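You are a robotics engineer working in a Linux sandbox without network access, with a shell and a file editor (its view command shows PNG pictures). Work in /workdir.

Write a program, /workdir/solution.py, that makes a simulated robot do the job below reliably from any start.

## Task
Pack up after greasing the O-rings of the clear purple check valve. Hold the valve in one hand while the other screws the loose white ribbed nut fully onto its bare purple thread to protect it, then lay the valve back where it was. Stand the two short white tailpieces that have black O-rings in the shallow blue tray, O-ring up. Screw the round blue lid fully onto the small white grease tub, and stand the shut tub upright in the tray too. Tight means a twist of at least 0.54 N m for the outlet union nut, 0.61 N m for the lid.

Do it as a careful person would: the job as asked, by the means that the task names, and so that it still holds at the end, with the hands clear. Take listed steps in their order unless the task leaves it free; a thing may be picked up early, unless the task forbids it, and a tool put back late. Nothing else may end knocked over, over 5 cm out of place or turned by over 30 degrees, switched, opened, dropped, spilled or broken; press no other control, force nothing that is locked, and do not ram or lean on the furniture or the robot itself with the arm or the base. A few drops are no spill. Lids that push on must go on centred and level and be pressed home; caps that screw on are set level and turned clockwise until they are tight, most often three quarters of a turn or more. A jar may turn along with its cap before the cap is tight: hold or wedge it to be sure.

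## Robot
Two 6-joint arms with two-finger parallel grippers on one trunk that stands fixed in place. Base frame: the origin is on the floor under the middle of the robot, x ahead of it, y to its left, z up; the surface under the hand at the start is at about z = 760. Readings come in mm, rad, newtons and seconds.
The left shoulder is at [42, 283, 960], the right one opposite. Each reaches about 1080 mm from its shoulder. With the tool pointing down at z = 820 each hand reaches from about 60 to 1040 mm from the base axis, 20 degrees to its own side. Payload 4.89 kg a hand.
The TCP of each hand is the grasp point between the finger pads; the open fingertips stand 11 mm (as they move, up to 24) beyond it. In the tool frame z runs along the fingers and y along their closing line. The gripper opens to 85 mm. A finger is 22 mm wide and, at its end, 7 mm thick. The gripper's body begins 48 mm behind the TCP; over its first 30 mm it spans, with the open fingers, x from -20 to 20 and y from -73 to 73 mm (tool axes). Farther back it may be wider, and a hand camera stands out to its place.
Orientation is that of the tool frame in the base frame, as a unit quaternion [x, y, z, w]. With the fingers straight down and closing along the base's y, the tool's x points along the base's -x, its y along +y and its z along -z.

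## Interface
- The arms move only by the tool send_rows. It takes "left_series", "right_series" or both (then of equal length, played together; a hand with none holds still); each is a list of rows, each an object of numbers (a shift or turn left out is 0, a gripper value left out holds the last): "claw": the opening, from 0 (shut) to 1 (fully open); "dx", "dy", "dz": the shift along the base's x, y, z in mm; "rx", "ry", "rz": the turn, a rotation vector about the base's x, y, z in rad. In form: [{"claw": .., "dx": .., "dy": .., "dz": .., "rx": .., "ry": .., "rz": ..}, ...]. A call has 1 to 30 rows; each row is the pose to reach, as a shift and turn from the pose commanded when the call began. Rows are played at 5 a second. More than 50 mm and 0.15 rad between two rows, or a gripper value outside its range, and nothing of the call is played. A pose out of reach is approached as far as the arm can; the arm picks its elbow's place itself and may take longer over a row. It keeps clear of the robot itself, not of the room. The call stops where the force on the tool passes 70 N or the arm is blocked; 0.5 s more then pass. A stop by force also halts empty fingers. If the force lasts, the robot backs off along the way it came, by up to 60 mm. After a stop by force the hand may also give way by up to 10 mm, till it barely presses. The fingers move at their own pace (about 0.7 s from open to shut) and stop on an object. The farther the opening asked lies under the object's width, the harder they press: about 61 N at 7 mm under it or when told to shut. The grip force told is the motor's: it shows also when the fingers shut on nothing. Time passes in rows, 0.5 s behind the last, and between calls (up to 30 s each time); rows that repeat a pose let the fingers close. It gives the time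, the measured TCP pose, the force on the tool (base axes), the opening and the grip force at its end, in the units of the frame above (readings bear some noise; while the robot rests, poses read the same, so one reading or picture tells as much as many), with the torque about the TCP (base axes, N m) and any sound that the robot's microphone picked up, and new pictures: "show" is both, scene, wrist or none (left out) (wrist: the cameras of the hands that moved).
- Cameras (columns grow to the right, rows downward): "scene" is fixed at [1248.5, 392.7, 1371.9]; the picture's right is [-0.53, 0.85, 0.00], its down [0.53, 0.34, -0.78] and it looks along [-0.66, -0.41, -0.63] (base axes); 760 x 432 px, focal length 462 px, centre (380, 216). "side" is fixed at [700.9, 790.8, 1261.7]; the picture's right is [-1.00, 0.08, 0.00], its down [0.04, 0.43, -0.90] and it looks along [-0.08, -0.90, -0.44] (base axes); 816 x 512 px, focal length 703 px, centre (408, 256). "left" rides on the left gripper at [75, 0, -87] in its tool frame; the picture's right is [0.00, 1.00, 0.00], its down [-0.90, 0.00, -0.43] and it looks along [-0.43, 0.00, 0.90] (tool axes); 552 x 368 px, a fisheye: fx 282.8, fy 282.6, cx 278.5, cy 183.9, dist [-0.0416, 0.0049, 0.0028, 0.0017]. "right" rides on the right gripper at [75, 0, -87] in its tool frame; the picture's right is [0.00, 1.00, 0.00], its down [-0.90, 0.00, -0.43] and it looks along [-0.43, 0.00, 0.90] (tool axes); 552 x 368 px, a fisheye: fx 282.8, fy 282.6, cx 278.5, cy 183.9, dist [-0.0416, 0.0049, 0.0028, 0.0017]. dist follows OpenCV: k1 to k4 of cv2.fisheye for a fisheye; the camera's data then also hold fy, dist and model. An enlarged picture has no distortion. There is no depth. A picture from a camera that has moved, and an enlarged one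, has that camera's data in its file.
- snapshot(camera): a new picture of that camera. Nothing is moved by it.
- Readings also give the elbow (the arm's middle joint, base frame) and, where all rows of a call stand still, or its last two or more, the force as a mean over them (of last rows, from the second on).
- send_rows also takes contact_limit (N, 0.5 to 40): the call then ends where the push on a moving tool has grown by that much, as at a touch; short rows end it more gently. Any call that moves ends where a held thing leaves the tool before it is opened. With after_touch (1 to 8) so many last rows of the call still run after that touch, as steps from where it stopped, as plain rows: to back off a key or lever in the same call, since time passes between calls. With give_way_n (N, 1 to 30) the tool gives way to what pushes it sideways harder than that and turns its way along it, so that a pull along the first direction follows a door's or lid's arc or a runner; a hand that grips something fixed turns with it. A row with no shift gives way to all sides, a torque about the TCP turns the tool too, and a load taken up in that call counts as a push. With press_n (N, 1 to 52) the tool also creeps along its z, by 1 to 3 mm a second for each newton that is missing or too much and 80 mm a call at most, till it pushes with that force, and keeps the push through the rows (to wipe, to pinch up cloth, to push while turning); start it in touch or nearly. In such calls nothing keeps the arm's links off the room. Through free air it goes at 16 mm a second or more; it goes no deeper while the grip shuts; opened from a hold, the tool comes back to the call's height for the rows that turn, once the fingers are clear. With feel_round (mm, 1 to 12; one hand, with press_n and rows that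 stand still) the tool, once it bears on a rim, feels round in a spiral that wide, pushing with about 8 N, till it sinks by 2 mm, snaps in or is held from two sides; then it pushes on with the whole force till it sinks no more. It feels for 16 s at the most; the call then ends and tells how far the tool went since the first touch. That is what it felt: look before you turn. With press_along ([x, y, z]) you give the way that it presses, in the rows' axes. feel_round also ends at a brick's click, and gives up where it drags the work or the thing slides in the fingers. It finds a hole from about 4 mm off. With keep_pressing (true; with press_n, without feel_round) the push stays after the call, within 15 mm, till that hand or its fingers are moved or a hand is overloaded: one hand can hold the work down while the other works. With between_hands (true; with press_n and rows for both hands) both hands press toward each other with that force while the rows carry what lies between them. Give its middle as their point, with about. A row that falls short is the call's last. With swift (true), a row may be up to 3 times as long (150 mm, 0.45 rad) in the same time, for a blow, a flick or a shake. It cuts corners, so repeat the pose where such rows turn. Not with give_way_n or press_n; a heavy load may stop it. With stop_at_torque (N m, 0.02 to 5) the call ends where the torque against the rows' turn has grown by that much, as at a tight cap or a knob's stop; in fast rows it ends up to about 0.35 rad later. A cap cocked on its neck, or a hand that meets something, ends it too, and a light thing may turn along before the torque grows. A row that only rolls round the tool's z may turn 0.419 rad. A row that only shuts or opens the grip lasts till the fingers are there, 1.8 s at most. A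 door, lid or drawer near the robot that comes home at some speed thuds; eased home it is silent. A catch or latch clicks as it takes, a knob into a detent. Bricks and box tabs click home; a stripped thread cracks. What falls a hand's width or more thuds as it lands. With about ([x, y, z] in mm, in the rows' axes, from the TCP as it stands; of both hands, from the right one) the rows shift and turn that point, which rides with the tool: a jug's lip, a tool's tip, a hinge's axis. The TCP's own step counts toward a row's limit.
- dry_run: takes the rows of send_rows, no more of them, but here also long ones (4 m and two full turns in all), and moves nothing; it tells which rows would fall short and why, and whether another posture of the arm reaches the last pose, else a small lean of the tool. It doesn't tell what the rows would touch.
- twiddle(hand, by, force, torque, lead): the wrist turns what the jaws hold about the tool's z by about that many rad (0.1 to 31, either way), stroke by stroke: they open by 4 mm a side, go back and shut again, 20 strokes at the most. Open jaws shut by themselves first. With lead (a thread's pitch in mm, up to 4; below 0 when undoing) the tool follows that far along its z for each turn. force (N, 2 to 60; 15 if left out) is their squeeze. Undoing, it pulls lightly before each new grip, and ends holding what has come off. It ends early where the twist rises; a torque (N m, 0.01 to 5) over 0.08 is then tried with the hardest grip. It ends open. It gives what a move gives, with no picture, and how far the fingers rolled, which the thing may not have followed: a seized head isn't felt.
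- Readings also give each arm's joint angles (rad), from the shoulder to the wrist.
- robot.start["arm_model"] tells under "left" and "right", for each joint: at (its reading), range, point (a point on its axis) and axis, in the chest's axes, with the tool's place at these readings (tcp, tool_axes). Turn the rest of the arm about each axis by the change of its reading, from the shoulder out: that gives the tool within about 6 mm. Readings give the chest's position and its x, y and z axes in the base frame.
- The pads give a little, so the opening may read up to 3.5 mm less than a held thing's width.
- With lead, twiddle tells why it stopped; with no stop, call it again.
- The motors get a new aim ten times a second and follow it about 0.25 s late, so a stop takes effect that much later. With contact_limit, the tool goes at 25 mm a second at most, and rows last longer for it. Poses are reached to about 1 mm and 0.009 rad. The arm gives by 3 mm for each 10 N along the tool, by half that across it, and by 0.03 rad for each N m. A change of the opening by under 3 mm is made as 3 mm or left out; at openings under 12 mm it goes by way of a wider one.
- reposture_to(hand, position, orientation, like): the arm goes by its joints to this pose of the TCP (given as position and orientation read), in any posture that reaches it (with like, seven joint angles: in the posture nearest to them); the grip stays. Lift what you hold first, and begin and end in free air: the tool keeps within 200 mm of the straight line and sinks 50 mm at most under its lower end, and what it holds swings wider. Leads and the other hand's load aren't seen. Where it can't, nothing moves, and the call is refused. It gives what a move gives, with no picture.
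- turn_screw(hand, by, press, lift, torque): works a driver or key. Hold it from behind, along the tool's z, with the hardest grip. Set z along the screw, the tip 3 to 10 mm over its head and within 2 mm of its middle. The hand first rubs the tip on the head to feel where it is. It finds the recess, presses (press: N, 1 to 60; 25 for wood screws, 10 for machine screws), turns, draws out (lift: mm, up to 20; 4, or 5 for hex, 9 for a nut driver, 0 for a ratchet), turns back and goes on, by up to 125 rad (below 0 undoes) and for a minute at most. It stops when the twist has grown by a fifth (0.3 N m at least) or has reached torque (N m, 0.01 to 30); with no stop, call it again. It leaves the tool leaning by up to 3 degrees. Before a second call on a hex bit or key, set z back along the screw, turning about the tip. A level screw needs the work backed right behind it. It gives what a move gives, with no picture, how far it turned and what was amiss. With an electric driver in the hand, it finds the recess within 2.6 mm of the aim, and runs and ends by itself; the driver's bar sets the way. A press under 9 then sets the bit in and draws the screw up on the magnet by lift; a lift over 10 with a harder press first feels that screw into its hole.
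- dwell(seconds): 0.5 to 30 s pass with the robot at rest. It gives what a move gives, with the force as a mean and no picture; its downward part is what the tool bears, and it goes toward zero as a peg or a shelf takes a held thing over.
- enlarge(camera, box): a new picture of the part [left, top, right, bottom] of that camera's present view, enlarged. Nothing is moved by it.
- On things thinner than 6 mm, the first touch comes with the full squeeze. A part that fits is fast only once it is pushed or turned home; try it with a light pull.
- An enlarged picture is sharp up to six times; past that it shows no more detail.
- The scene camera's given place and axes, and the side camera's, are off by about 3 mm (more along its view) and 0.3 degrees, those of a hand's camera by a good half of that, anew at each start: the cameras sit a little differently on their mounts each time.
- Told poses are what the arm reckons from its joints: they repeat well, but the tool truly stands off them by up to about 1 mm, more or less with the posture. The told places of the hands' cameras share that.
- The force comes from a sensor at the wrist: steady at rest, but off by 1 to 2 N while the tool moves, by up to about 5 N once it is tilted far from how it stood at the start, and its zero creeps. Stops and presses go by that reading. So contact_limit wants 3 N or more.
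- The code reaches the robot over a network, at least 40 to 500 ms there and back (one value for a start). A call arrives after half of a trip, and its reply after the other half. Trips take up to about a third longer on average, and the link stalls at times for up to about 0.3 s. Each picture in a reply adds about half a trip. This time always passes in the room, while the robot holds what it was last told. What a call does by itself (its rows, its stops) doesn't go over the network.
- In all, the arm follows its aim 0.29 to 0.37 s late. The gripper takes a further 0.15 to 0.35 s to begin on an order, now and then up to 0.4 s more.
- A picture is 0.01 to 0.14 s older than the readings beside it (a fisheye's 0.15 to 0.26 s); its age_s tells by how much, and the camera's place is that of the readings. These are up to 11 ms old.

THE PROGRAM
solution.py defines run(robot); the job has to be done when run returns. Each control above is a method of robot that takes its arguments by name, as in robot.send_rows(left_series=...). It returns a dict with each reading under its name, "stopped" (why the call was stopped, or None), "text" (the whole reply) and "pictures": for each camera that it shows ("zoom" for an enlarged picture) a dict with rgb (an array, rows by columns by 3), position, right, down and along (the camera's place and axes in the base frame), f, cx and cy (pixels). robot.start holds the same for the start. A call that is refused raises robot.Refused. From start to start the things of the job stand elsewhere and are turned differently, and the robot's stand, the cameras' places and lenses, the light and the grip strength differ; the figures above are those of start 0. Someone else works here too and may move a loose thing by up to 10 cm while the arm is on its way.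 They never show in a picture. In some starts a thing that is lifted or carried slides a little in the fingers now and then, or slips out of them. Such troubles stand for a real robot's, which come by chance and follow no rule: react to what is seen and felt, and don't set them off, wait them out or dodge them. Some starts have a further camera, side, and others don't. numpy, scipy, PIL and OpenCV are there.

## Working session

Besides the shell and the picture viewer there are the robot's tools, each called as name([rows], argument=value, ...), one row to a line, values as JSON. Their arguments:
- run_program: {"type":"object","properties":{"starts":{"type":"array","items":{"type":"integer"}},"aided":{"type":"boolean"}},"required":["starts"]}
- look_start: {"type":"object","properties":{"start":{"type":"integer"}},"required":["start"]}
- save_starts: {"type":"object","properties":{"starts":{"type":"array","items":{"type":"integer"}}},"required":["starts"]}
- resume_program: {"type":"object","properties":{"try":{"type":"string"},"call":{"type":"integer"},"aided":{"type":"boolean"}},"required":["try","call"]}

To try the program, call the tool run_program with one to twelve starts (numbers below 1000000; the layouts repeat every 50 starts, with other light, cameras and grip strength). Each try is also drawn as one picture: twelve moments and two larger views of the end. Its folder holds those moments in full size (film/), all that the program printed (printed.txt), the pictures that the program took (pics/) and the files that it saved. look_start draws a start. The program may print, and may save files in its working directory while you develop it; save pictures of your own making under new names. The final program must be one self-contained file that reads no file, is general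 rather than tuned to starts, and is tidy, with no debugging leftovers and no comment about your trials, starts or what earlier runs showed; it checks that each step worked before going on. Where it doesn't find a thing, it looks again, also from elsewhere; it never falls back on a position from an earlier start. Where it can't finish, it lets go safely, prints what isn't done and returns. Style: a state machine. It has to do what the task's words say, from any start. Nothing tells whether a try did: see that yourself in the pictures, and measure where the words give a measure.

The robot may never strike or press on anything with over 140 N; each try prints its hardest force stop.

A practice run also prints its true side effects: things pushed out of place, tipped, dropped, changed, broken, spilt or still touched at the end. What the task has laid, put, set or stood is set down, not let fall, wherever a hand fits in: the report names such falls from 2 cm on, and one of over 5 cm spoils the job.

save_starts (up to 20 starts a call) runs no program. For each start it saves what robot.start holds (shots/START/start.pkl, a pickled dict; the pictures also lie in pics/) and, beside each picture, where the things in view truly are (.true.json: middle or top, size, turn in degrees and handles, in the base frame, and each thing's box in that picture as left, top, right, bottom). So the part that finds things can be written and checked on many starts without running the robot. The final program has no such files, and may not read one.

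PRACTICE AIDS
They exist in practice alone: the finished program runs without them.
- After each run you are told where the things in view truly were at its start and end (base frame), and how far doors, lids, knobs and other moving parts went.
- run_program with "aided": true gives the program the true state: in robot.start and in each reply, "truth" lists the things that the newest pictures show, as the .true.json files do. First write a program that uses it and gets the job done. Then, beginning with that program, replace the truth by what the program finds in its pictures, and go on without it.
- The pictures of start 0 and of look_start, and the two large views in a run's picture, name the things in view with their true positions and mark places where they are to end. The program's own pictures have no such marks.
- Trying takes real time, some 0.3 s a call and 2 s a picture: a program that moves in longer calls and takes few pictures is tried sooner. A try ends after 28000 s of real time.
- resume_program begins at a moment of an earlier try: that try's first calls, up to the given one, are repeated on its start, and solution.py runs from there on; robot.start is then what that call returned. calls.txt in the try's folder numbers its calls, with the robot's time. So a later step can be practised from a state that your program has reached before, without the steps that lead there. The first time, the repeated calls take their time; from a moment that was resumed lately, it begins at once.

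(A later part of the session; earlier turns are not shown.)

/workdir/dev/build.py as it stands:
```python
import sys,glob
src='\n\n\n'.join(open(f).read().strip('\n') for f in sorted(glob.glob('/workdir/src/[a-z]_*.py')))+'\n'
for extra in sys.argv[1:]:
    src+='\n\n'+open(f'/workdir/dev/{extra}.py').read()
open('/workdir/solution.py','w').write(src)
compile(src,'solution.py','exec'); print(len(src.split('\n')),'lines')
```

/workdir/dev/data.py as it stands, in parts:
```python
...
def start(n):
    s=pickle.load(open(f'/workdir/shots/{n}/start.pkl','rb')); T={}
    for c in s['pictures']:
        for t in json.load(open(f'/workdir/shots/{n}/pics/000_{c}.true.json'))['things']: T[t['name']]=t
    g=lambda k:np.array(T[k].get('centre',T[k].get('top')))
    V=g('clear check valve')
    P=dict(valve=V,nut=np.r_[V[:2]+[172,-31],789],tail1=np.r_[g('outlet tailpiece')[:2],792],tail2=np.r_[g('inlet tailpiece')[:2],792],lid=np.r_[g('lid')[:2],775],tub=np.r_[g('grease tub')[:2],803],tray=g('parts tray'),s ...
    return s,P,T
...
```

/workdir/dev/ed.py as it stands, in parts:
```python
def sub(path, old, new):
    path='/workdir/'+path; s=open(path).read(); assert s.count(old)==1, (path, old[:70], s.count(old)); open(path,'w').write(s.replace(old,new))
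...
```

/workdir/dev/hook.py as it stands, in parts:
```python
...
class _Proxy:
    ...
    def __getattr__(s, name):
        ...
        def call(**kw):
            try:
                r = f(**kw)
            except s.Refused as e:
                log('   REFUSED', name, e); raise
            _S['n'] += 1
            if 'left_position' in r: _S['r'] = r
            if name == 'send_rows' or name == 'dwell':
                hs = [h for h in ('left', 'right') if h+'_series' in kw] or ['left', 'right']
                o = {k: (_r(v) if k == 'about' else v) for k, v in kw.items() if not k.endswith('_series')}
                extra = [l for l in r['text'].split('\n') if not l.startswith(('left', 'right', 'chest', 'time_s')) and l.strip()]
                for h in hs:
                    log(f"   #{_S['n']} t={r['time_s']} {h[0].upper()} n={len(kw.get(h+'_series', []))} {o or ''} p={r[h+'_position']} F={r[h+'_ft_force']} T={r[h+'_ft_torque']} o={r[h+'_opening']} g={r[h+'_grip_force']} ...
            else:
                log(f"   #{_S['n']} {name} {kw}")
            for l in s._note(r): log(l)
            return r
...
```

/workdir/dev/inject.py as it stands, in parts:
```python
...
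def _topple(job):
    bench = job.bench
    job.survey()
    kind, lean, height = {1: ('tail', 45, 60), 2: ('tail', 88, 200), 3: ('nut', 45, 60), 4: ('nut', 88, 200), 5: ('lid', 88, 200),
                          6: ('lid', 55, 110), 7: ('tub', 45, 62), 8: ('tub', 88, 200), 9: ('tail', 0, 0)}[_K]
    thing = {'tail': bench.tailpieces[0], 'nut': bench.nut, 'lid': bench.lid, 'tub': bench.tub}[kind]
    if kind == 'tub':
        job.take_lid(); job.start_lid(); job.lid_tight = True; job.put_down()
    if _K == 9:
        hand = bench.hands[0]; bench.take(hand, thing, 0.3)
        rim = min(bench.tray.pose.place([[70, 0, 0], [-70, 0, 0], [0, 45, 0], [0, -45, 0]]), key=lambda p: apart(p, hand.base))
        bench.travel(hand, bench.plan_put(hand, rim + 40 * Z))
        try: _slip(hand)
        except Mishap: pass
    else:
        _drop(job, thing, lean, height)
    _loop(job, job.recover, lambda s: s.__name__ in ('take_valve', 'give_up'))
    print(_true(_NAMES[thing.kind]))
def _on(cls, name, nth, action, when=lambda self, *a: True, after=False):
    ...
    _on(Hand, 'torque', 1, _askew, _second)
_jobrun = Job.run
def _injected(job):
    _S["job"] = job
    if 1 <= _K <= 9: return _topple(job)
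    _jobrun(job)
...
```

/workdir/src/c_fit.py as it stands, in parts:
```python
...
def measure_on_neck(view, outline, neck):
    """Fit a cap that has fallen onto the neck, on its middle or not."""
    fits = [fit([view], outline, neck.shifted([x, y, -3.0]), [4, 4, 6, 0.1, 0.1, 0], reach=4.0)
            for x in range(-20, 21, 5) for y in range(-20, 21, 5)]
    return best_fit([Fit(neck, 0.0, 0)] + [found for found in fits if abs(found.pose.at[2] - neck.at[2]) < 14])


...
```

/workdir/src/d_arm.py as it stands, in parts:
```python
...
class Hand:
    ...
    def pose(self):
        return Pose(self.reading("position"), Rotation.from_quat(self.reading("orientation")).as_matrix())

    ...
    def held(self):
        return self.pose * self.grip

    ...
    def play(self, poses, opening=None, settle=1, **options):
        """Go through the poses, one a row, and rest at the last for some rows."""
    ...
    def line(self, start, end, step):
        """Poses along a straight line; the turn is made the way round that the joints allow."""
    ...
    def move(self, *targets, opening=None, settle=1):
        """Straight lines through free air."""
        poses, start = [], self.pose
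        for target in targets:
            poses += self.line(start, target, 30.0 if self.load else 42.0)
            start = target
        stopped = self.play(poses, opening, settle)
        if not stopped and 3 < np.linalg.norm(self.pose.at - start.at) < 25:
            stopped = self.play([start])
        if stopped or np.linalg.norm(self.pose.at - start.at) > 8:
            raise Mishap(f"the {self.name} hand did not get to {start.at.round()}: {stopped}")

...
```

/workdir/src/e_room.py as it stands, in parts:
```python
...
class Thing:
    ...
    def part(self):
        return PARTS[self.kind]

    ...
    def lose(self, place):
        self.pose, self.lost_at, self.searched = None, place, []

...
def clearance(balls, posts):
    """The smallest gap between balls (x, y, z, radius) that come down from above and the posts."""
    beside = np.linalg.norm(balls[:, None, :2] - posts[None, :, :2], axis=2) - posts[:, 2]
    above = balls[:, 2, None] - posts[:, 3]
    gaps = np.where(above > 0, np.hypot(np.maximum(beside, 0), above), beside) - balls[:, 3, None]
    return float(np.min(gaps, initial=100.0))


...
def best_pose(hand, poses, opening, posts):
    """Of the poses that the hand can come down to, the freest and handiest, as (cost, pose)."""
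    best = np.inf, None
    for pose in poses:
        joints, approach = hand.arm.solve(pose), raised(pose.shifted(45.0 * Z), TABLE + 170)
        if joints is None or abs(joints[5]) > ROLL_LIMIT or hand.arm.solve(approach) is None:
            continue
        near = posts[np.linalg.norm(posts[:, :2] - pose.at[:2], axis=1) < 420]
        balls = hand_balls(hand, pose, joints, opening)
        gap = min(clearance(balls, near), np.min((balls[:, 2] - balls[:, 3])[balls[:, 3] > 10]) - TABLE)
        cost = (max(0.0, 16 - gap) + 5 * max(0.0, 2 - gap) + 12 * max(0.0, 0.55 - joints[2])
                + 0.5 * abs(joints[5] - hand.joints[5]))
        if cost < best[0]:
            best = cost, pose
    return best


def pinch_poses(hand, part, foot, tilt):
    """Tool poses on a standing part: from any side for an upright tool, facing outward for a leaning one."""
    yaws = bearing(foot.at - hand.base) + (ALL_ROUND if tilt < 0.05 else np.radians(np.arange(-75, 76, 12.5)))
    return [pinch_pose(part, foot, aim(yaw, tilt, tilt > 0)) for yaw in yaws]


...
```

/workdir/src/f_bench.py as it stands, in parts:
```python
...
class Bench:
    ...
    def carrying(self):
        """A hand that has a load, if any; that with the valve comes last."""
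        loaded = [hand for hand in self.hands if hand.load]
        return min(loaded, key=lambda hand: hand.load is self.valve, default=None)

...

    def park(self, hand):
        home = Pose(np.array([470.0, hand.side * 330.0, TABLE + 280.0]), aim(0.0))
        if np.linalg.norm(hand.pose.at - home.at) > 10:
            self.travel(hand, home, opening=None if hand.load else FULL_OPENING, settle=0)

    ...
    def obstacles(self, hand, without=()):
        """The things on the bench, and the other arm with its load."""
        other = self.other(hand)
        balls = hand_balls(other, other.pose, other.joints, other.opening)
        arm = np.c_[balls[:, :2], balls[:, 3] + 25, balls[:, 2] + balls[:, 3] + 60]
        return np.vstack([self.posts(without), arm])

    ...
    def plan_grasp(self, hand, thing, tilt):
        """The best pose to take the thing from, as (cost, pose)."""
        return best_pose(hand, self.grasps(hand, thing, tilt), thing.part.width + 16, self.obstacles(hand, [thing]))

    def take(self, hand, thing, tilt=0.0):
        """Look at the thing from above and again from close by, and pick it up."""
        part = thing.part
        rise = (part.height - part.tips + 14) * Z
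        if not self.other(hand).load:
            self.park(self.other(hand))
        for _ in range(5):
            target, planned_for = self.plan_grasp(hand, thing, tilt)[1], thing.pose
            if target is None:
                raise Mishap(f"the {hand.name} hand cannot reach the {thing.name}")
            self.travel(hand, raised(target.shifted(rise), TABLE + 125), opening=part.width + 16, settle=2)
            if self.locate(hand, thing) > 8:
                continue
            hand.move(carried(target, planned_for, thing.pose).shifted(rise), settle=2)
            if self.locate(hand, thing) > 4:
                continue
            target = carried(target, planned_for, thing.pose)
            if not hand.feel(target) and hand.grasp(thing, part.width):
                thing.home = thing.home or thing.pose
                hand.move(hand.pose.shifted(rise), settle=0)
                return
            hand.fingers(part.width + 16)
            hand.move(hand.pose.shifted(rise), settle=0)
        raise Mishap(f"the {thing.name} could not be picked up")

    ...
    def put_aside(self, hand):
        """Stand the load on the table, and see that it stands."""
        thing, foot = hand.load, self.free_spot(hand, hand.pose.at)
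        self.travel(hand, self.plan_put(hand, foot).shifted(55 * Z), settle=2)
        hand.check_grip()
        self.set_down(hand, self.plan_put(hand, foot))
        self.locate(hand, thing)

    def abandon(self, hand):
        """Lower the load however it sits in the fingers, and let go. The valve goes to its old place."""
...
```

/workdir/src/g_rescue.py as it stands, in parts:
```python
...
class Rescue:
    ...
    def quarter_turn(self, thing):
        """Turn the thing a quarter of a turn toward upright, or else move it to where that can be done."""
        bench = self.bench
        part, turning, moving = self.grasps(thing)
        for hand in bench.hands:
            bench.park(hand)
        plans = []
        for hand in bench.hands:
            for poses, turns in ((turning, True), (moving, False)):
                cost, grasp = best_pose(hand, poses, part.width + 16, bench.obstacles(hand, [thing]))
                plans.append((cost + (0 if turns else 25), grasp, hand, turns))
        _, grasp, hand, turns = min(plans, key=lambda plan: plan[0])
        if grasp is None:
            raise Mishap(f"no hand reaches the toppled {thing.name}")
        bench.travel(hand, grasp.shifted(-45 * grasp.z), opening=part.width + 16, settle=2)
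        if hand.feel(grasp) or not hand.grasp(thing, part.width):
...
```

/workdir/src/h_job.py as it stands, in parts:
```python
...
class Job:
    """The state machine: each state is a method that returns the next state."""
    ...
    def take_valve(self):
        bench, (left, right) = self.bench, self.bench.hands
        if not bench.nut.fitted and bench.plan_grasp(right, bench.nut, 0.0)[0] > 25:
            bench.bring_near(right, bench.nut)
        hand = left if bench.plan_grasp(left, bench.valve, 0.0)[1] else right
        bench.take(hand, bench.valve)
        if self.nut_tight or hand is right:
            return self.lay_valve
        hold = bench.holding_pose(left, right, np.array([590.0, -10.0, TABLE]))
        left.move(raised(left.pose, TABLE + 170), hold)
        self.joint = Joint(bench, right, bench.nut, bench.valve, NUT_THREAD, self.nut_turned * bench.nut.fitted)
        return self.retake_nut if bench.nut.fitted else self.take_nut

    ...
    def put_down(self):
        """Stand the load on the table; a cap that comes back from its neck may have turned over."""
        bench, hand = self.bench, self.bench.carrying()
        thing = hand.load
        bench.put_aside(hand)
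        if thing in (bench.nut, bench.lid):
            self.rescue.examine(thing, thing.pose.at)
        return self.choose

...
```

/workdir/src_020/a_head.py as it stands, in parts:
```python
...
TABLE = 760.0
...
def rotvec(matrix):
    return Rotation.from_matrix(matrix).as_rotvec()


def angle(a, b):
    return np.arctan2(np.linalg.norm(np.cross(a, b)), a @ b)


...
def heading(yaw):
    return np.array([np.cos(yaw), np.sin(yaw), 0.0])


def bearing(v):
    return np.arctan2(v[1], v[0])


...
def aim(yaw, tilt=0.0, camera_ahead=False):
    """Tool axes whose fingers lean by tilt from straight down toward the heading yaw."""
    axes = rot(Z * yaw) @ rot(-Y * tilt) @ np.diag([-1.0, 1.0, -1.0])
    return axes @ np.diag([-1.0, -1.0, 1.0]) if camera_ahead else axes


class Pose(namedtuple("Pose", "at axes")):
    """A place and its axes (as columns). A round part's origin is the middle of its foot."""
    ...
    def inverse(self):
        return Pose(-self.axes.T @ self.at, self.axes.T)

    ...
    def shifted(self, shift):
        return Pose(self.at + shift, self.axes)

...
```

```bash
cd /workdir && L=runs/029_start1556/log.txt; n=$(grep -n "INJECT" $L | head -1 | cut -d: -f1); sed -n "$n,\$p" $L | grep -vE "SURVEY|snapshot|enlarge|park|clutter" | cut -c1-215 | head -110
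```

```text
INJECT slip lid [484.3, -19.6, 810.1] [-0.01, -0.0, 1.0]
   #179 t=385.9 L n=2  p=[485.4, -21.0, 832.9] F=[-0.1, 0.1, -0.7] T=[-0.02, -0.03, 0.0] o=85.0 g=0.0 j6=2.855 
      ~ lid [503.0, 62.0, 767.0] yaw 0.0 tilt 180
   #180 t=388.0 L n=0 {'seconds': 1.5} p=[485.4, -21.0, 832.9] F=[-0.3, 0.0, -0.8] T=[-0.01, -0.06, 0.01] o=85.0 g=0.0 j6=2.855 
   #180 t=388.0 R n=0 {'seconds': 1.5} p=[469.8, -330.0, 1039.8] F=[-1.7, -0.9, -1.3] T=[0.14, -0.26, 0.03] o=85.0 g=0.1 j6=-0.113 
   #181 t=390.2 L n=2  p=[485.4, -21.0, 832.9] F=[-0.1, -0.2, -0.4] T=[0.02, -0.02, 0.0] o=0.0 g=47.4 j6=2.855 
 ! set_cap: the lid slipped out of the left hand
 ! take_lid: the lid slipped out of the left hand
== recover  #181
   #182 t=391.8 L n=1  p=[485.2, -20.4, 848.3] F=[0.5, 0.4, -1.0] T=[-0.07, 0.06, -0.02] o=85.0 g=0.1 j6=2.855 
   #183 t=393.4 L n=4  p=[436.5, 36.7, 873.1] F=[0.3, -0.3, -0.8] T=[0.04, 0.04, -0.01] o=85.0 g=0.1 j6=2.815 
   ONNECK lid top neck [484.0, -19.4, 803.0] -> [484.03, -19.36, 803.0] z [0.0, 0.0, 1.0] support 0.00 TRUE [503.0, 62.0, 767.0] yaw 0.0 tilt 180
 - part  #184
   #185 t=394.9 L n=1  p=[436.1, 36.7, 913.0] F=[-0.5, 0.6, -1.2] T=[-0.1, -0.07, -0.02] o=85.0 g=0.0 j6=2.813 
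== survey  #185
   #186 t=399.2 L n=18  p=[470.7, 330.7, 1040.1] F=[0.0, 0.2, -0.3] T=[-0.04, -0.02, -0.01] o=85.0 g=0.1 j6=-0.112 
   #189 t=401.9 L n=7  p=[419.4, 89.2, 1030.3] F=[0.0, -0.3, -0.3] T=[0.04, 0.01, -0.01] o=85.0 g=0.0 j6=0.468 
   #191 t=404.8 L n=9  p=[720.2, 171.1, 1029.6] F=[-0.6, 0.6, -0.1] T=[-0.09, -0.1, -0.02] o=85.0 g=0.1 j6=-0.138 
   #193 t=407.4 L n=8  p=[469.8, 329.5, 1039.6] F=[0.2, -0.5, -0.2] T=[0.07, 0.01, 0.0] o=85.0 g=0.1 j6=-0.103 
   #194 t=409.6 R n=7  p=[420.0, -90.1, 1029.5] F=[-1.8, -0.6, -0.2] T=[0.09, -0.28, 0.03] o=85.0 g=0.0 j6=0.463 
   #196 t=412.4 R n=9  p=[719.8, -169.8, 1030.4] F=[-1.8, 0.0, -0.3] T=[0.0, -0.27, 0.01] o=85.0 g=0.1 j6=-0.133 
   #198 t=415.1 R n=8  p=[469.4, -330.0, 1039.7] F=[-1.6, -0.2, -0.9] T=[0.03, -0.23, 0.03] o=85.0 g=0.0 j6=-0.105 
 - survey [''] #198
 - examine ['lid', ''] #198
   #199 t=424.6 L n=24  p=[499.7, 62.7, 890.2] F=[-0.2, 0.4, 0.0] T=[-0.06, -0.02, 0.0] o=85.0 g=0.1 j6=-2.342 
   #201 t=429.5 L n=19  p=[499.9, 61.8, 890.1] F=[-0.5, -0.1, -0.5] T=[0.0, -0.06, 0.0] o=85.0 g=0.1 j6=-0.236 
   #203 t=434.3 L n=19  p=[500.0, 61.6, 890.3] F=[0.1, -0.1, 0.2] T=[0.01, 0.01, -0.01] o=85.0 g=0.0 j6=1.861 
   ANY lid place [500.0, 62.0, 760.0] -> mid [504.1, 62.3, 767.4] z [0.0, 0.0, -1.0] support 0.96 hits 375 cpu 12.0 TRUE [503.0, 62.0, 767.0] yaw 0.0 tilt 180
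     -> [('lid', [504.1, 62.3, 767.4], [0.0, 0.0, -1.0], 'TRUE [503.0, 62.0, 767.0] yaw 0.0 tilt 180')]
== stand_up  #204
 - quarter_turn ['lid'] #204
   #205 t=449.6 L n=11  p=[469.7, 329.5, 1039.8] F=[0.0, -0.6, -0.6] T=[0.09, 0.0, -0.03] o=85.0 g=0.1 j6=-0.115 
   #206 t=453.6 R n=14  p=[533.8, 91.0, 812.1] F=[-3.3, -0.6, 2.0] T=[0.15, -0.49, 0.19] o=69.8 g=0.1 j6=-0.082 
   #207 t=457.0 R n=13 {'contact_limit': 5.0} p=[509.7, 68.0, 783.9] F=[-3.0, -0.4, 2.3] T=[0.19, -0.48, 0.18] o=69.8 g=0.0 j6=-0.084 
   #208 t=459.4 R n=2  p=[509.8, 68.1, 784.1] F=[-3.1, -0.5, 2.3] T=[0.18, -0.48, 0.18] o=53.8 g=57.3 j6=-0.086 
   #209 t=460.6 R n=2  p=[509.1, 67.9, 843.6] F=[-3.0, -1.2, 1.1] T=[0.15, -0.39, 0.1] o=53.8 g=57.4 j6=-0.084 
      ~ lid [503.0, 61.0, 827.0] yaw 0.0 tilt 180 in right [-6.7, -0.6, 17.7]
 - set_down ['right', ''] #209
   #210 t=463.4 R n=18  p=[507.0, 89.6, 848.6] F=[-2.4, 0.5, 0.5] T=[-0.03, -0.32, 0.17] o=53.8 g=57.4 j6=0.513 
      ~ lid [514.0, 83.0, 832.0] yaw -17.0 tilt 132 in right [-7.0, -0.2, 17.9]
   REFUSED send_rows row 1 steps farther than a row can; nothing moved
 ! set_down: send_rows was refused: row 1 steps farther than a row can; nothing moved
 ! quarter_turn: send_rows was refused: row 1 steps farther than a row can; nothing moved
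 ! stand_up: send_rows was refused: row 1 steps farther than a row can; nothing moved
== recover  #210
   #211 t=464.9 R n=3  p=[506.9, 89.3, 889.4] F=[-1.4, -0.4, 0.7] T=[0.1, -0.18, 0.11] o=53.8 g=57.5 j6=0.513 
      ~ lid [514.0, 83.0, 873.0] yaw -17.0 tilt 132 in right [-7.1, -0.1, 17.5]
== survey  #211
   #212 t=468.7 R n=15  p=[469.9, -329.7, 1039.4] F=[-1.9, 0.2, -0.2] T=[-0.03, -0.27, 0.02] o=53.8 g=57.4 j6=-0.105 
      ~ lid [477.0, -330.0, 1022.0] yaw -57.0 tilt 130 in right [-7.0, -0.3, 17.4]
   #215 t=471.4 L n=7  p=[420.4, 90.2, 1030.3] F=[-0.1, 0.6, -0.3] T=[-0.09, 0.01, -0.02] o=85.0 g=0.1 j6=0.466 
   #217 t=474.3 L n=9  p=[719.7, 170.4, 1029.5] F=[-0.6, 0.4, -0.2] T=[-0.06, -0.09, 0.01] o=85.0 g=0.0 j6=-0.127 
   #219 t=477.8 L n=8  p=[470.0, 329.1, 1039.6] F=[-0.2, -0.6, -0.1] T=[0.08, -0.05, -0.01] o=85.0 g=0.0 j6=-0.106 
   #220 t=480.6 R n=10  p=[420.0, -90.6, 1030.0] F=[-1.2, -0.6, -0.1] T=[0.09, -0.19, 0.03] o=53.8 g=56.9 j6=0.466 
      ~ lid [427.0, -90.0, 1012.0] yaw -57.0 tilt 130 in right [-7.0, 0.6, 18.0]
   #222 t=484.0 R n=12  p=[720.0, -170.2, 1029.7] F=[-1.8, -0.7, -0.7] T=[0.08, -0.26, 0.02] o=53.8 g=57.3 j6=-0.131 
      ~ lid [726.0, -168.0, 1012.0] yaw -40.0 tilt 130 in right [-6.4, 0.2, 17.7]
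   #224 t=487.0 R n=10  p=[470.1, -329.7, 1040.3] F=[-0.9, -0.4, -0.1] T=[0.06, -0.14, 0.01] o=53.8 g=57.5 j6=-0.108 
      ~ lid [477.0, -330.0, 1023.0] yaw -57.0 tilt 130 in right [-6.8, -0.2, 17.3]
 - survey [''] #224
== put_down  #224
 - put_aside ['right'] #224
   #225 t=497.0 R n=30  p=[616.2, -279.6, 880.2] F=[-1.8, 0.7, 0.5] T=[-0.09, 0.06, -0.11] o=53.8 g=57.3 j6=1.977 ['the right wrist leant on something, up to 70 N', 'hardest press of base, trunk or arm so far: 70 N'
      ~ lid [601.0, -274.0, 889.0] yaw -40.0 tilt 54 in right [-6.7, -0.3, 17.2]
 ! put_aside: the right hand did not get to [ 651. -267.  806.]: stopped in row 30 (right hand): the arm was blocked (hand on something outside); the commanded pose is now the measured one
 ! put_down: the right hand did not get to [ 651. -267.  806.]: stopped in row 30 (right hand): the arm was blocked (hand on something outside); the commanded pose is now the measured one
== recover  #225
   #226 t=498.4 R n=3  p=[616.3, -279.7, 918.6] F=[-1.2, 0.3, 0.8] T=[-0.14, 0.01, -0.12] o=53.8 g=57.2 j6=1.976 ['the right wrist leant on something, up to 15 N', 'hardest press of base, trunk or arm so far: 70 N',
      ~ lid [600.0, -274.0, 927.0] yaw -40.0 tilt 54 in right [-6.8, 0.7, 17.9]
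== survey  #226
   #227 t=504.6 R n=27  p=[470.4, -330.4, 1040.2] F=[-2.3, -0.1, -0.7] T=[0.03, -0.35, 0.03] o=53.8 g=57.2 j6=-0.112 ['hardest press of base, trunk or arm so far: 70 N', 'stops so far: 1']
      ~ lid [477.0, -330.0, 1023.0] yaw -57.0 tilt 130 in right [-6.6, 0.4, 17.2]
   #230 t=507.3 L n=7  p=[419.8, 90.0, 1030.0] F=[-0.2, 0.0, -0.5] T=[0.0, -0.03, 0.01] o=85.0 g=0.0 j6=0.464 ['hardest press of base, trunk or arm so far: 70 N', 'stops so far: 1']
   #232 t=511.0 L n=9  p=[718.7, 169.9, 1030.0] F=[-0.2, -0.4, -0.7] T=[0.05, -0.03, -0.02] o=85.0 g=0.1 j6=-0.129 ['hardest press of base, trunk or arm so far: 70 N', 'stops so far: 1']
   #234 t=513.8 L n=8  p=[469.9, 329.4, 1039.7] F=[0.1, 0.2, -0.4] T=[-0.02, 0.01, 0.0] o=85.0 g=0.1 j6=-0.103 ['hardest press of base, trunk or arm so far: 70 N', 'stops so far: 1']
   #235 t=516.5 R n=10  p=[419.8, -89.8, 1030.0] F=[-1.9, -0.9, -0.1] T=[0.13, -0.29, 0.02] o=53.8 g=57.6 j6=0.463 ['hardest press of base, trunk or arm so far: 70 N', 'stops so far: 1']
      ~ lid [426.0, -90.0, 1012.0] yaw -57.0 tilt 130 in right [-6.2, -0.2, 18.0]
   #237 t=520.0 R n=12  p=[719.9, -169.9, 1029.5] F=[-1.3, -0.3, -0.7] T=[0.05, -0.18, 0.02] o=53.8 g=56.8 j6=-0.122 ['hardest press of base, trunk or arm so far: 70 N', 'stops so far: 1']
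      ~ lid [726.0, -168.0, 1012.0] yaw -40.0 tilt 130 in right [-6.4, 0.1, 17.5]
   #239 t=523.0 R n=10  p=[469.3, -330.7, 1040.4] F=[-1.3, -0.2, 0.3] T=[0.03, -0.2, 0.02] o=53.8 g=57.0 j6=-0.115 ['hardest press of base, trunk or arm so far: 70 N', 'stops so far: 1']
      ~ lid [476.0, -331.0, 1023.0] yaw -57.0 tilt 130 in right [-6.6, -0.4, 17.4]
 - survey [''] #239
== put_down  #239
 - put_aside ['right'] #239
   #240 t=533.0 R n=30  p=[616.6, -280.6, 891.9] F=[-1.5, 0.6, 0.4] T=[-0.08, 0.07, -0.1] o=53.8 g=56.8 j6=1.967 ['the right wrist leant on something, up to 70 N', 'hardest press of base, trunk or arm so far: 70 N',
      ~ lid [601.0, -275.0, 900.0] yaw -40.0 tilt 54 in right [-6.3, 0.4, 17.3]
 ! put_aside: the right hand did not get to [ 651. -268.  806.]: stopped in row 30 (right hand): the arm was blocked (hand on something outside); the commanded pose is now the measured one
 ! put_down: the right hand did not get to [ 651. -268.  806.]: stopped in row 30 (right hand): the arm was blocked (hand on something outside); the commanded pose is now the measured one
== recover  #240
   #241 t=534.4 R n=3  p=[616.4, -280.7, 932.0] F=[-1.7, 0.4, 0.8] T=[-0.11, 0.02, -0.15] o=53.8 g=57.4 j6=1.967 ['hardest press of base, trunk or arm so far: 70 N', 'stops so far: 2']
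      ~ lid [601.0, -275.0, 940.0] yaw -40.0 tilt 54 in right [-6.1, 0.3, 17.2]
== survey  #241
   #242 t=540.6 R n=27  p=[470.3, -329.9, 1039.7] F=[-0.8, -0.6, -0.5] T=[0.09, -0.13, 0.02] o=53.8 g=57.3 j6=-0.105 ['hardest press of base, trunk or arm so far: 70 N', 'stops so far: 2']
      ~ lid [477.0, -330.0, 1022.0] yaw -57.0 tilt 130 in right [-6.7, -0.1, 17.7]
   #245 t=543.3 L n=7  p=[419.8, 89.7, 1030.1] F=[-0.7, 0.4, 0.0] T=[-0.05, -0.09, -0.02] o=85.0 g=0.1 j6=0.468 ['hardest press of base, trunk or arm so far: 70 N', 'stops so far: 2']
   #247 t=546.4 L n=9  p=[720.2, 170.9, 1029.7] F=[-0.2, -0.1, -0.4] T=[0.0, -0.04, 0.0] o=85.0 g=0.0 j6=-0.129 ['hardest press of base, trunk or arm so far: 70 N', 'stops so far: 2']
   #249 t=549.2 L n=8  p=[469.9, 329.3, 1040.4] F=[0.1, -0.1, -0.3] T=[0.02, 0.02, -0.02] o=85.0 g=0.1 j6=-0.112 ['hardest press of base, trunk or arm so far: 70 N', 'stops so far: 2']
   #250 t=552.0 R n=10  p=[419.6, -89.7, 1030.3] F=[-1.4, -0.6, -0.3] T=[0.09, -0.2, 0.02] o=53.8 g=56.9 j6=0.459 ['hardest press of base, trunk or arm so far: 70 N', 'stops so far: 2']
      ~ lid [427.0, -90.0, 1013.0] yaw -57.0 tilt 130 in right [-7.3, -0.4, 17.3]
   #252 t=555.4 R n=12  p=[719.7, -170.4, 1030.0] F=[-1.7, -0.6, -0.4] T=[0.08, -0.25, 0.02] o=53.8 g=57.1 j6=-0.126 ['hardest press of base, trunk or arm so far: 70 N', 'stops so far: 2']
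      ~ lid [726.0, -169.0, 1012.0] yaw -40.0 tilt 130 in right [-6.5, -0.4, 18.0]
   #254 t=558.4 R n=10  p=[470.4, -330.6, 1039.8] F=[-1.2, -0.3, -0.8] T=[0.05, -0.16, 0.02] o=53.8 g=57.1 j6=-0.115 ['hardest press of base, trunk or arm so far: 70 N', 'stops so far: 2']
      ~ lid [477.0, -331.0, 1022.0] yaw -57.0 tilt 130 in right [-6.5, -0.4, 17.8]
 - survey [''] #254
== put_down  #254
 - put_aside ['right'] #254
   #255 t=568.5 R n=30  p=[617.2, -279.8, 880.2] F=[-1.8, 0.8, 0.8] T=[-0.11, 0.01, -0.1] o=53.8 g=57.0 j6=1.991 ['the right wrist leant on something, up to 73 N', 'hardest press of base, trunk or arm so far: 73 N',
      ~ lid [602.0, -274.0, 889.0] yaw -39.0 tilt 53 in right [-6.5, -0.3, 17.3]
 ! put_aside: the right hand did not get to [ 651. -268.  806.]: stopped in row 30 (right hand): the arm was blocked (hand on something outside); the commanded pose is now the measured one
 ! put_down: the right hand did not get to [ 651. -268.  806.]: stopped in row 30 (right hand): the arm was blocked (hand on something outside); the commanded pose is now the measured one
```

```bash
cd /workdir && L=runs/029_start1720/log.txt; n=$(grep -n "cannot reach" $L | head -1 | cut -d: -f1); sed -n "20,$((n+12))p" $L | cut -c1-215; L=runs/029_start1505/log.txt; n=$(grep -n "INJECT" $L | head -1 | cut -d: -f1); sed -n "$n,$((n+25))p" $L | cut -c1-215
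```

```text
   #14 t=18.1 R n=8  p=[470.0, -329.0, 1040.5] F=[-0.1, 0.3, 0.3] T=[-0.04, -0.02, 0.0] o=85.2 g=0.0 j6=-0.11 
 - survey [''] #14
     SURVEY valve valve [746.3, -79.9, 790.5] [-0.9, -0.43, 0.0] TRUE [726.0, -89.0, 791.0] yaw 111.0 tilt 90
     SURVEY nut nut [890.0, -130.0, 760.0] [0.0, 0.0, 1.0] TRUE [898.0, -120.0, 774.0] yaw 45.0 tilt 0
     SURVEY first tailpiece tailpiece [740.0, 62.0, 760.0] [0.0, 0.0, 1.0] TRUE [742.0, 63.0, 776.0] yaw 45.0 tilt 0
     SURVEY second tailpiece tailpiece [850.0, -226.0, 760.0] [0.0, 0.0, 1.0] TRUE [856.0, -219.0, 776.0] yaw 45.0 tilt 0
     SURVEY lid lid [620.0, 84.0, 760.0] [0.0, 0.0, 1.0] TRUE [622.0, 85.0, 767.0] yaw 45.0 tilt 0
     SURVEY tub open tub [648.0, -4.0, 760.0] [0.0, 0.0, 1.0] TRUE [650.0, 5.0, 781.0] yaw 52.0 tilt 0
     SURVEY tray tray [977.8, 7.4, 760.0] [0.0, 0.0, 1.0] TRUE [984.0, 14.0, 764.0] yaw 53.0 tilt None
     clutter 430
== take_valve  #14
 - take ['left', 'valve'] #14
 - park ['right'] #14
   #15 t=33.0 L n=23  p=[737.8, -83.9, 885.1] F=[-0.1, 1.0, -0.2] T=[-0.15, -0.02, 0.02] o=76.3 g=0.1 j6=-2.211 
   #16 enlarge {'camera': 'left', 'box': [115, 0, 445, 329]}
   MEASURE valve guess [746.3, -79.9, 790.5] -> [723.54, -93.58, 789.69] z [0.927, 0.374, -0.0] yaw -68.0 support 0.72 TRUE [726.0, -89.0, 791.0] yaw 111.0 tilt 90
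   #17 t=40.9 L n=26  p=[733.0, -89.2, 885.2] F=[0.5, -0.1, -0.2] T=[0.01, 0.04, 0.0] o=76.3 g=0.0 j6=0.867 
   #18 enlarge {'camera': 'left', 'box': [113, 0, 443, 328]}
   MEASURE valve guess [723.5, -93.6, 790.5] -> [723.89, -88.77, 791.79] z [0.934, 0.358, -0.0] yaw -69.0 support 0.79 TRUE [726.0, -89.0, 791.0] yaw 111.0 tilt 90
   #19 t=44.2 L n=3  p=[732.9, -86.2, 853.4] F=[0.5, 0.6, -0.1] T=[-0.1, 0.07, -0.02] o=76.3 g=0.0 j6=0.857 
   #20 enlarge {'camera': 'left', 'box': [85, 0, 479, 368]}
   MEASURE valve guess [723.9, -88.8, 790.5] -> [724.29, -88.99, 791.84] z [0.934, 0.357, -0.0] yaw -69.1 support 0.86 TRUE [726.0, -89.0, 791.0] yaw 111.0 tilt 90
   #21 t=50.3 L n=17 {'contact_limit': 5.0} p=[733.7, -84.9, 791.1] F=[-0.1, -0.2, -0.1] T=[0.03, -0.02, 0.02] o=76.3 g=0.0 j6=0.846 
   #22 t=52.7 L n=2  p=[733.7, -84.9, 791.4] F=[-0.2, 0.5, 1.1] T=[-0.05, 0.2, -0.01] o=60.8 g=61.0 j6=0.846 
   #23 t=54.1 L n=3  p=[733.7, -84.9, 853.5] F=[0.0, 0.5, -3.4] T=[-0.07, -0.06, -0.01] o=60.8 g=60.7 j6=0.846 
      ~ clear check valve [725.0, -88.0, 853.0] yaw 112.0 tilt 90 in left [9.2, 0.2, 0.5]
   #24 t=58.8 L n=19  p=[530.0, -70.1, 990.6] F=[10.3, -3.2, 0.0] T=[0.1, 0.17, -0.44] o=60.8 g=60.1 j6=-0.005 
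      ~ clear check valve [530.0, -70.0, 981.0] yaw 55.0 tilt 1 in left [9.6, 0.0, -0.0]
== take_nut  #24
 - take ['right', 'nut'] #24
   #25 t=62.4 R n=14  p=[889.9, -129.9, 885.2] F=[-0.4, -0.2, -0.4] T=[0.04, -0.06, 0.01] o=78.4 g=0.0 j6=-0.147 
   #26 enlarge {'camera': 'right', 'box': [207, 84, 349, 227]}
   MEASURE nut guess [890.0, -130.0, 760.0] -> [899.78, -119.91, 763.25] z [0.0, 0.0, 1.0] yaw 0.0 support 1.00 TRUE [898.0, -120.0, 774.0] yaw 45.0 tilt 0
 ! take: the right hand cannot reach the nut
 ! take_nut: the right hand cannot reach the nut
== recover  #26
 - part  #26
   #27 t=63.8 R n=1  p=[890.3, -130.1, 925.0] F=[-0.6, -0.4, -1.0] T=[0.06, -0.09, 0.01] o=78.4 g=0.1 j6=-0.147 
== survey  #27
 - park ['left'] #27
   #28 t=67.3 L n=14  p=[468.9, 329.9, 1040.9] F=[0.1, 0.1, -2.2] T=[0.0, -0.04, -0.01] o=60.5 g=60.8 j6=-0.11 
      ~ clear check valve [460.0, 331.0, 1040.0] yaw 91.0 tilt 90 in left [8.9, 1.1, 0.8]
 - park ['right'] #28
   #29 t=70.6 R n=12  p=[469.0, -329.8, 1039.2] F=[0.5, 0.3, 0.3] T=[-0.03, 0.07, 0.01] o=85.2 g=0.0 j6=-0.113 
   #30 snapshot {'camera': 'scene'}
   #31 snapshot {'camera': 'side'}
INJECT slip, then up
   #43 t=108.7 R n=2  p=[604.5, -21.1, 1070.5] F=[0.0, -0.1, 0.1] T=[0.02, 0.01, 0.0] o=85.2 g=0.0 j6=-2.854 
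      ~ outlet union nut [602.0, -22.0, 1050.0] yaw -148.0 tilt 1 in left [-60.1, -0.1, 2.0] in right [-2.5, 0.5, 20.5]
   #44 t=111.1 L n=0 {'seconds': 1.5} p=[600.2, -20.5, 989.9] F=[-0.1, 2.1, -1.4] T=[0.23, 0.19, -0.32] o=60.4 g=38.2 j6=-0.003 
   #44 t=111.1 R n=0 {'seconds': 1.5} p=[604.5, -21.1, 1070.5] F=[0.2, -0.3, 0.2] T=[0.03, 0.03, 0.0] o=85.2 g=0.0 j6=-2.854 
   #45 t=112.5 R n=2  p=[604.6, -21.3, 1110.8] F=[0.0, 0.1, 0.0] T=[-0.01, 0.03, 0.01] o=85.2 g=0.1 j6=-2.854 
   #46 t=114.8 R n=2  p=[604.4, -20.9, 1110.7] F=[0.1, 0.1, -0.2] T=[0.0, 0.03, 0.01] o=0.0 g=28.8 j6=-2.854 
 ! set_cap: the nut slipped out of the right hand
 ! take_nut: the nut slipped out of the right hand
== recover  #46
   #47 t=116.8 R n=1  p=[604.5, -20.8, 1125.9] F=[-0.1, -0.1, -0.4] T=[0.03, 0.0, 0.02] o=85.2 g=0.1 j6=-2.855 
   #48 t=118.6 R n=4  p=[525.1, -33.0, 1111.3] F=[0.3, 0.1, -0.1] T=[0.01, 0.07, 0.02] o=85.2 g=0.1 j6=-2.813 
   #49 enlarge {'camera': 'right', 'box': [162, 0, 395, 175]}
   ONNECK held nut neck [600.6, -21.6, 1041.4] -> [599.03, -23.96, 1034.28] z [0.084, 0.103, 0.991] support 0.72 TRUE [601.0, -22.0, 1050.0] yaw -148.0 tilt 1
 - come_to_cap [''] #49
   #50 t=123.9 R n=11  p=[600.1, -22.5, 1094.8] F=[0.0, -0.1, 0.2] T=[0.03, 0.01, 0.02] o=82.4 g=0.1 j6=-2.002 
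   #51 enlarge {'camera': 'right', 'box': [178, 103, 380, 305]}
   HELD held nut guess [599.0, -24.0, 1034.3] -> [598.55, -24.49, 1032.55] z [0.065, 0.114, 0.991] support 0.71 TRUE [602.0, -21.0, 1050.0] yaw -148.0 tilt 1
   #52 t=131.6 R n=4  p=[599.4, -21.5, 1054.1] F=[0.4, 0.1, 0.3] T=[0.0, 0.08, 0.01] o=82.4 g=0.0 j6=-1.969 
   #53 t=133.2 R n=3  p=[600.3, -22.2, 1054.1] F=[0.2, 0.4, 0.2] T=[-0.04, 0.06, 0.03] o=82.4 g=0.0 j6=-1.97 
   #54 t=135.9 R n=2  p=[600.9, -21.4, 1055.0] F=[2.5, 2.4, 1.1] T=[0.07, -0.06, 0.04] o=65.2 g=38.6 j6=-1.97 
     depth 8.44 roll -1.97 turned 0.00 grip [-0.37, 0.03, 22.76] z [0.001, -0.002, -1.0] camerr [2.26, 0.33, 0.6] -> None
 - part  #54
   #55 t=137.4 R n=2  p=[600.6, -22.0, 1094.3] F=[0.2, 0.0, -0.6] T=[0.01, 0.03, -0.01] o=64.8 g=38.6 j6=-1.97 
      ~ outlet union nut [600.0, -23.0, 1089.0] yaw -148.0 tilt 0 in right [0.1, 0.4, 5.4]
     depth -30.28 roll -1.97 turned 0.00 grip [-0.37, 0.03, 22.76] z [0.001, -0.002, -1.0] camerr [2.26, 0.33, 0.6] -> None
```

```bash
cd /workdir && ls runs/029_start1556 && grep -nE "^(209|210|211|225)\b" runs/029_start1556/calls.txt | cut -c1-600; grep -n "leant\|blocked" runs/*/log.txt | cut -d: -f1 | sort | uniq -c; grep -l "REFUSED" runs/*/log.txt
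```

```text
calls.txt
film
film.png
fits.pkl
log.txt
pics
printed.txt
solution.py
209:209 460.6 s send_rows
210:210 463.4 s send_rows
211:211 464.9 s send_rows
225:225 497.0 s send_rows
     40 runs/029_start1556/log.txt
runs/013_start357/log.txt
runs/029_start1556/log.txt
```

```bash
cd /workdir && cp solution.py /tmp/sol_dev.py && cat > solution.py <<'E'
def run(robot):
    print(robot.start["text"])
E
```

```text
(no output)
```

resume_program(try="029_start1556", call=210, aided=true)

```text
start 1556: the program ran to its end; ended at 463 s after 0 calls; force stops 0; side effects: grease/cap is still touched; picture: runs/030_start1556/film.png
truly, at the start (base frame, mm): clear check valve middle [762.0, -54.0, 791.0], turned 111.0 degrees; outlet tailpiece middle [891.0, -184.0, 776.0], turned 45.0 degrees; parts tray top [1032.0, 46.0, 764.0], turned -17.0 degrees; inlet tailpiece middle [778.0, 99.0, 776.0], turned 45.0 degrees; grease tub middle [483.0, -19.0, 781.0], turned 116.0 degrees; lid middle [658.0, 120.0, 767.0], turned 45.0 degrees; desk sign back leaf middle [827.0, 212.0, 807.0], turned to 0.0 degrees (shut -20.0, open 0.0); inlet o-ring middle [778.0, 99.0, 791.0], turned 45.0 degrees; red desk sign middle [837.0, 194.0, 807.0], turned 29.0 degrees; inlet union nut middle [704.0, -76.0, 791.0], turned -69.0 degrees; outlet o-ring middle [891.0, -184.0, 791.0], turned 45.0 degrees
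truly, at the end (base frame, mm): clear check valve middle [762.0, -57.0, 791.0], turned 111.0 degrees; outlet tailpiece middle [987.0, 95.0, 780.0], turned 116.0 degrees; parts tray top [1032.0, 46.0, 764.0], turned -17.0 degrees; inlet tailpiece middle [976.0, 34.0, 780.0], turned -55.0 degrees; grease tub middle [483.0, -19.0, 781.0], turned 116.0 degrees; lid middle [514.0, 83.0, 832.0], turned -17.0 degrees; inlet union nut middle [705.0, -79.0, 791.0], turned -69.0 degrees; outlet union nut middle [819.0, -35.0, 792.0], turned 111.0 degrees; desk sign back leaf middle [827.0, 212.0, 807.0], turned to 0.0 degrees (shut -20.0, open 0.0); red desk sign middle [837.0, 194.0, 807.0], turned 29.0 degrees
truly, parts that move: desk sign back leaf turns from -20 (shut) to 0 (open) degrees: 0 at the start, 0 to 0 on the way, 0 at the end
time_s: 463.4
left_position: [470.1, 330.1, 1039.4]
left_orientation: [0.0, 1.0, -0.004, 0.0]
left_ft_force: [-0.4, 0.0, -0.5]
left_ft_torque: [-0.01, -0.07, -0.03]
left_opening: 85.0
left_grip_force: 0.0
left_joint angles: [-0.113, -0.195, 0.0, 2.012, 1.815, 1.564, -0.112]
left_elbow: [-20.7, 404.1, 1377.0]
right_position: [507.0, 89.3, 848.5]
right_orientation: [-0.158, 0.957, -0.243, -0.031]
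right_ft_force: [-2.4, 0.5, 0.5]
right_ft_torque: [-0.03, -0.32, 0.17]
right_opening: 53.8
right_grip_force: 57.1
right_joint angles: [0.778, 0.792, 0.0, 1.206, 1.651, 1.929, 0.513]
right_elbow: [271.0, -203.1, 1257.9]
right hand out of reach, approached as far as the arm can: row 10 (row 10: the arm would meet the other arm; short by 3.0 mm and 0.122 rad)
right joints allow a turn about the tool's z of: [2.443, -3.491]
chest position: [-0.0, 0.1, 960.0]
chest axes: [[1.0, 0.0, 0.0], [0.0, 1.0, 0.0], [0.0, 0.0, 1.0]]
```

```bash
cd /workdir && python - <<'E'
import sys; sys.path.insert(0,'dev')
from ed import *
sub('dev/hook.py',"if not l.startswith(('left', 'right', 'chest', 'time_s')) and l.strip()]","if (not l.startswith(('left', 'right', 'chest', 'time_s')) or 'out of reach' in l) and l.strip()]")
sub('src/d_arm.py',"""            stopped = self.play([start])
        if stopped or np.linalg.norm(self.pose.at - start.at) > 8:
""","""            stopped = self.play(self.line(self.pose, start, 30.0))
        error = self.pose.inverse() * start
        if stopped or np.linalg.norm(error.at) > 8 or np.linalg.norm(rotvec(error.axes)) > 0.15:
""")
sub('src/e_room.py',"""        gap = min(clearance(balls, near), np.min((balls[:, 2] - balls[:, 3])[balls[:, 3] > 10]) - TABLE)
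""","""        above_table = np.min((balls[:, 2] - balls[:, 3])[balls[:, 3] > 10]) - TABLE
        gap = min(clearance(balls, near), above_table)
""")
sub('src/e_room.py',"        if cost < best[0]:\n","        if above_table > 0 and cost < best[0]:\n")
sub('src/f_bench.py',"""    def park(self, hand):
        home = Pose(np.array([470.0, hand.side * 330.0, TABLE + 280.0]), aim(0.0))
""","""    def park(self, hand, aside=330.0):
        home = Pose(np.array([470.0, hand.side * aside, TABLE + 280.0]), aim(0.0))
""")
sub('src/g_rescue.py',"""        for hand in bench.hands:
            bench.park(hand)
        plans = []
""","""        for hand in bench.hands:
            bench.park(hand, 500.0)
        plans = []
""")
sub('src/h_job.py',"""        \"\"\"Stand the load on the table; a cap that comes back from its neck may have turned over.\"\"\"
        bench, hand = self.bench, self.bench.carrying()
        thing = hand.load
        bench.put_aside(hand)
""","""        \"\"\"Stand the load on the table, or lay it there if it is held askew. A cap may have turned over.\"\"\"
        bench, hand = self.bench, self.bench.carrying()
        thing = hand.load
        if angle(hand.held.z, -hand.pose.z) > 0.9:
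            bench.abandon(hand)
            thing.lose(thing.middle)
            return self.survey
        bench.put_aside(hand)
""")
sub('src/h_job.py',"if not bench.nut.fitted and bench.plan_grasp(right, bench.nut, 0.0)[0] > 25:","if not bench.nut.fitted and not bench.within_reach(right, bench.nut):")
sub('src/f_bench.py',"""    def take(self, hand, thing, tilt=0.0):
""","""    def within_reach(self, hand, thing):
        \"\"\"Whether the upright tool takes the thing with ease, even if it stands farther off than it seems.\"\"\"
        farther = thing.pose.shifted(15.0 * heading(bearing(thing.pose.at - hand.base)))
        poses = pinch_poses(hand, thing.part, farther, 0.0)
        return best_pose(hand, poses, thing.part.width + 16, self.obstacles(hand, [thing]))[0] < 25

    def take(self, hand, thing, tilt=0.0):
""")
sub('src/c_fit.py',"[4, 4, 6, 0.1, 0.1, 0], reach=4.0)","[4, 4, 6, 0.01, 0.01, 0], reach=4.0)")
E
grep -c "bring_near" runs/0{16,18,19,21,28,29}*/log.txt | grep -v ":0" | wc -l; for f in runs/0{16,18,19,21,28,29}*/log.txt; do echo "$(grep -m1 'SURVEY nut' $f | sed 's/.*TRUE//' | cut -c1-18) bring=$(grep -c "bring_near" $f)"; done | sort | uniq -c
```

```text
23
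      9      SURVEY nut nu bring=0
      3      SURVEY nut nu bring=1
     12  [827.0, -120.0, 7 bring=0
      1  [863.0, -156.0, 7 bring=0
     19  [863.0, -85.0, 77 bring=0
      1  [898.0, -120.0, 7 bring=0
      3  [898.0, -120.0, 7 bring=1
      2  [898.0, -49.0, 77 bring=1
     10  [898.0, -50.0, 77 bring=1
      1  [933.0, -85.0, 77 bring=0
      4  [933.0, -85.0, 77 bring=1
      1  [933.0, -85.0, 77 bring=2
```

View /workdir/start0/pics/000_scene.png

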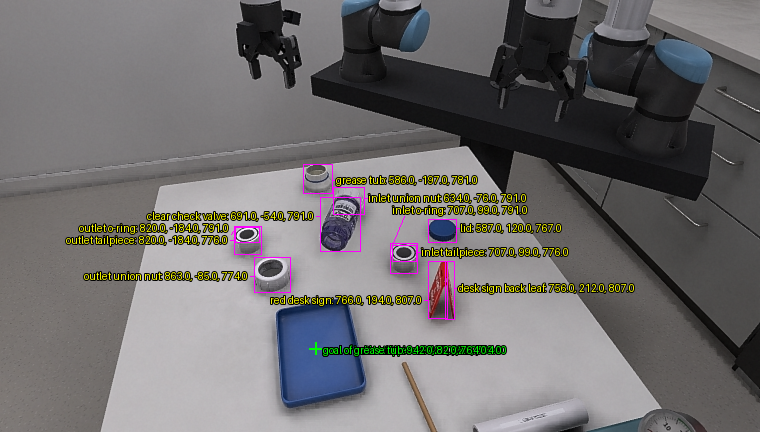

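```bash
cd /workdir && python - <<'E'
import sys; sys.path.insert(0,'dev')
from ed import *
sub('src/f_bench.py',"thing.pose.shifted(15.0 * heading","thing.pose.shifted(10.0 * heading")
sub('dev/inject.py',"_jobrun = Job.run\n","""if _K in (20, 21):   # a mishap while a toppled part is in the fingers
    _on(Bench, 'set_down', 1, _fail, lambda b, hand, *a: angle(hand.held.z, -hand.pose.z) > 0.6)
_jobrun = Job.run
""")
sub('dev/inject.py',"9: ('tail', 0, 0)}[_K]","9: ('tail', 0, 0),\n                          20: ('lid', 88, 200), 21: ('tail', 88, 200)}[_K]")
sub('dev/inject.py',"if 1 <= _K <= 9: return","if 1 <= _K <= 9 or _K in (20, 21): return")
E
python dev/build.py hook inject && python dev/names.py
```

```text
2236 lines
undefined []
unused []
self attrs unknown {'at'}
long lines []
```

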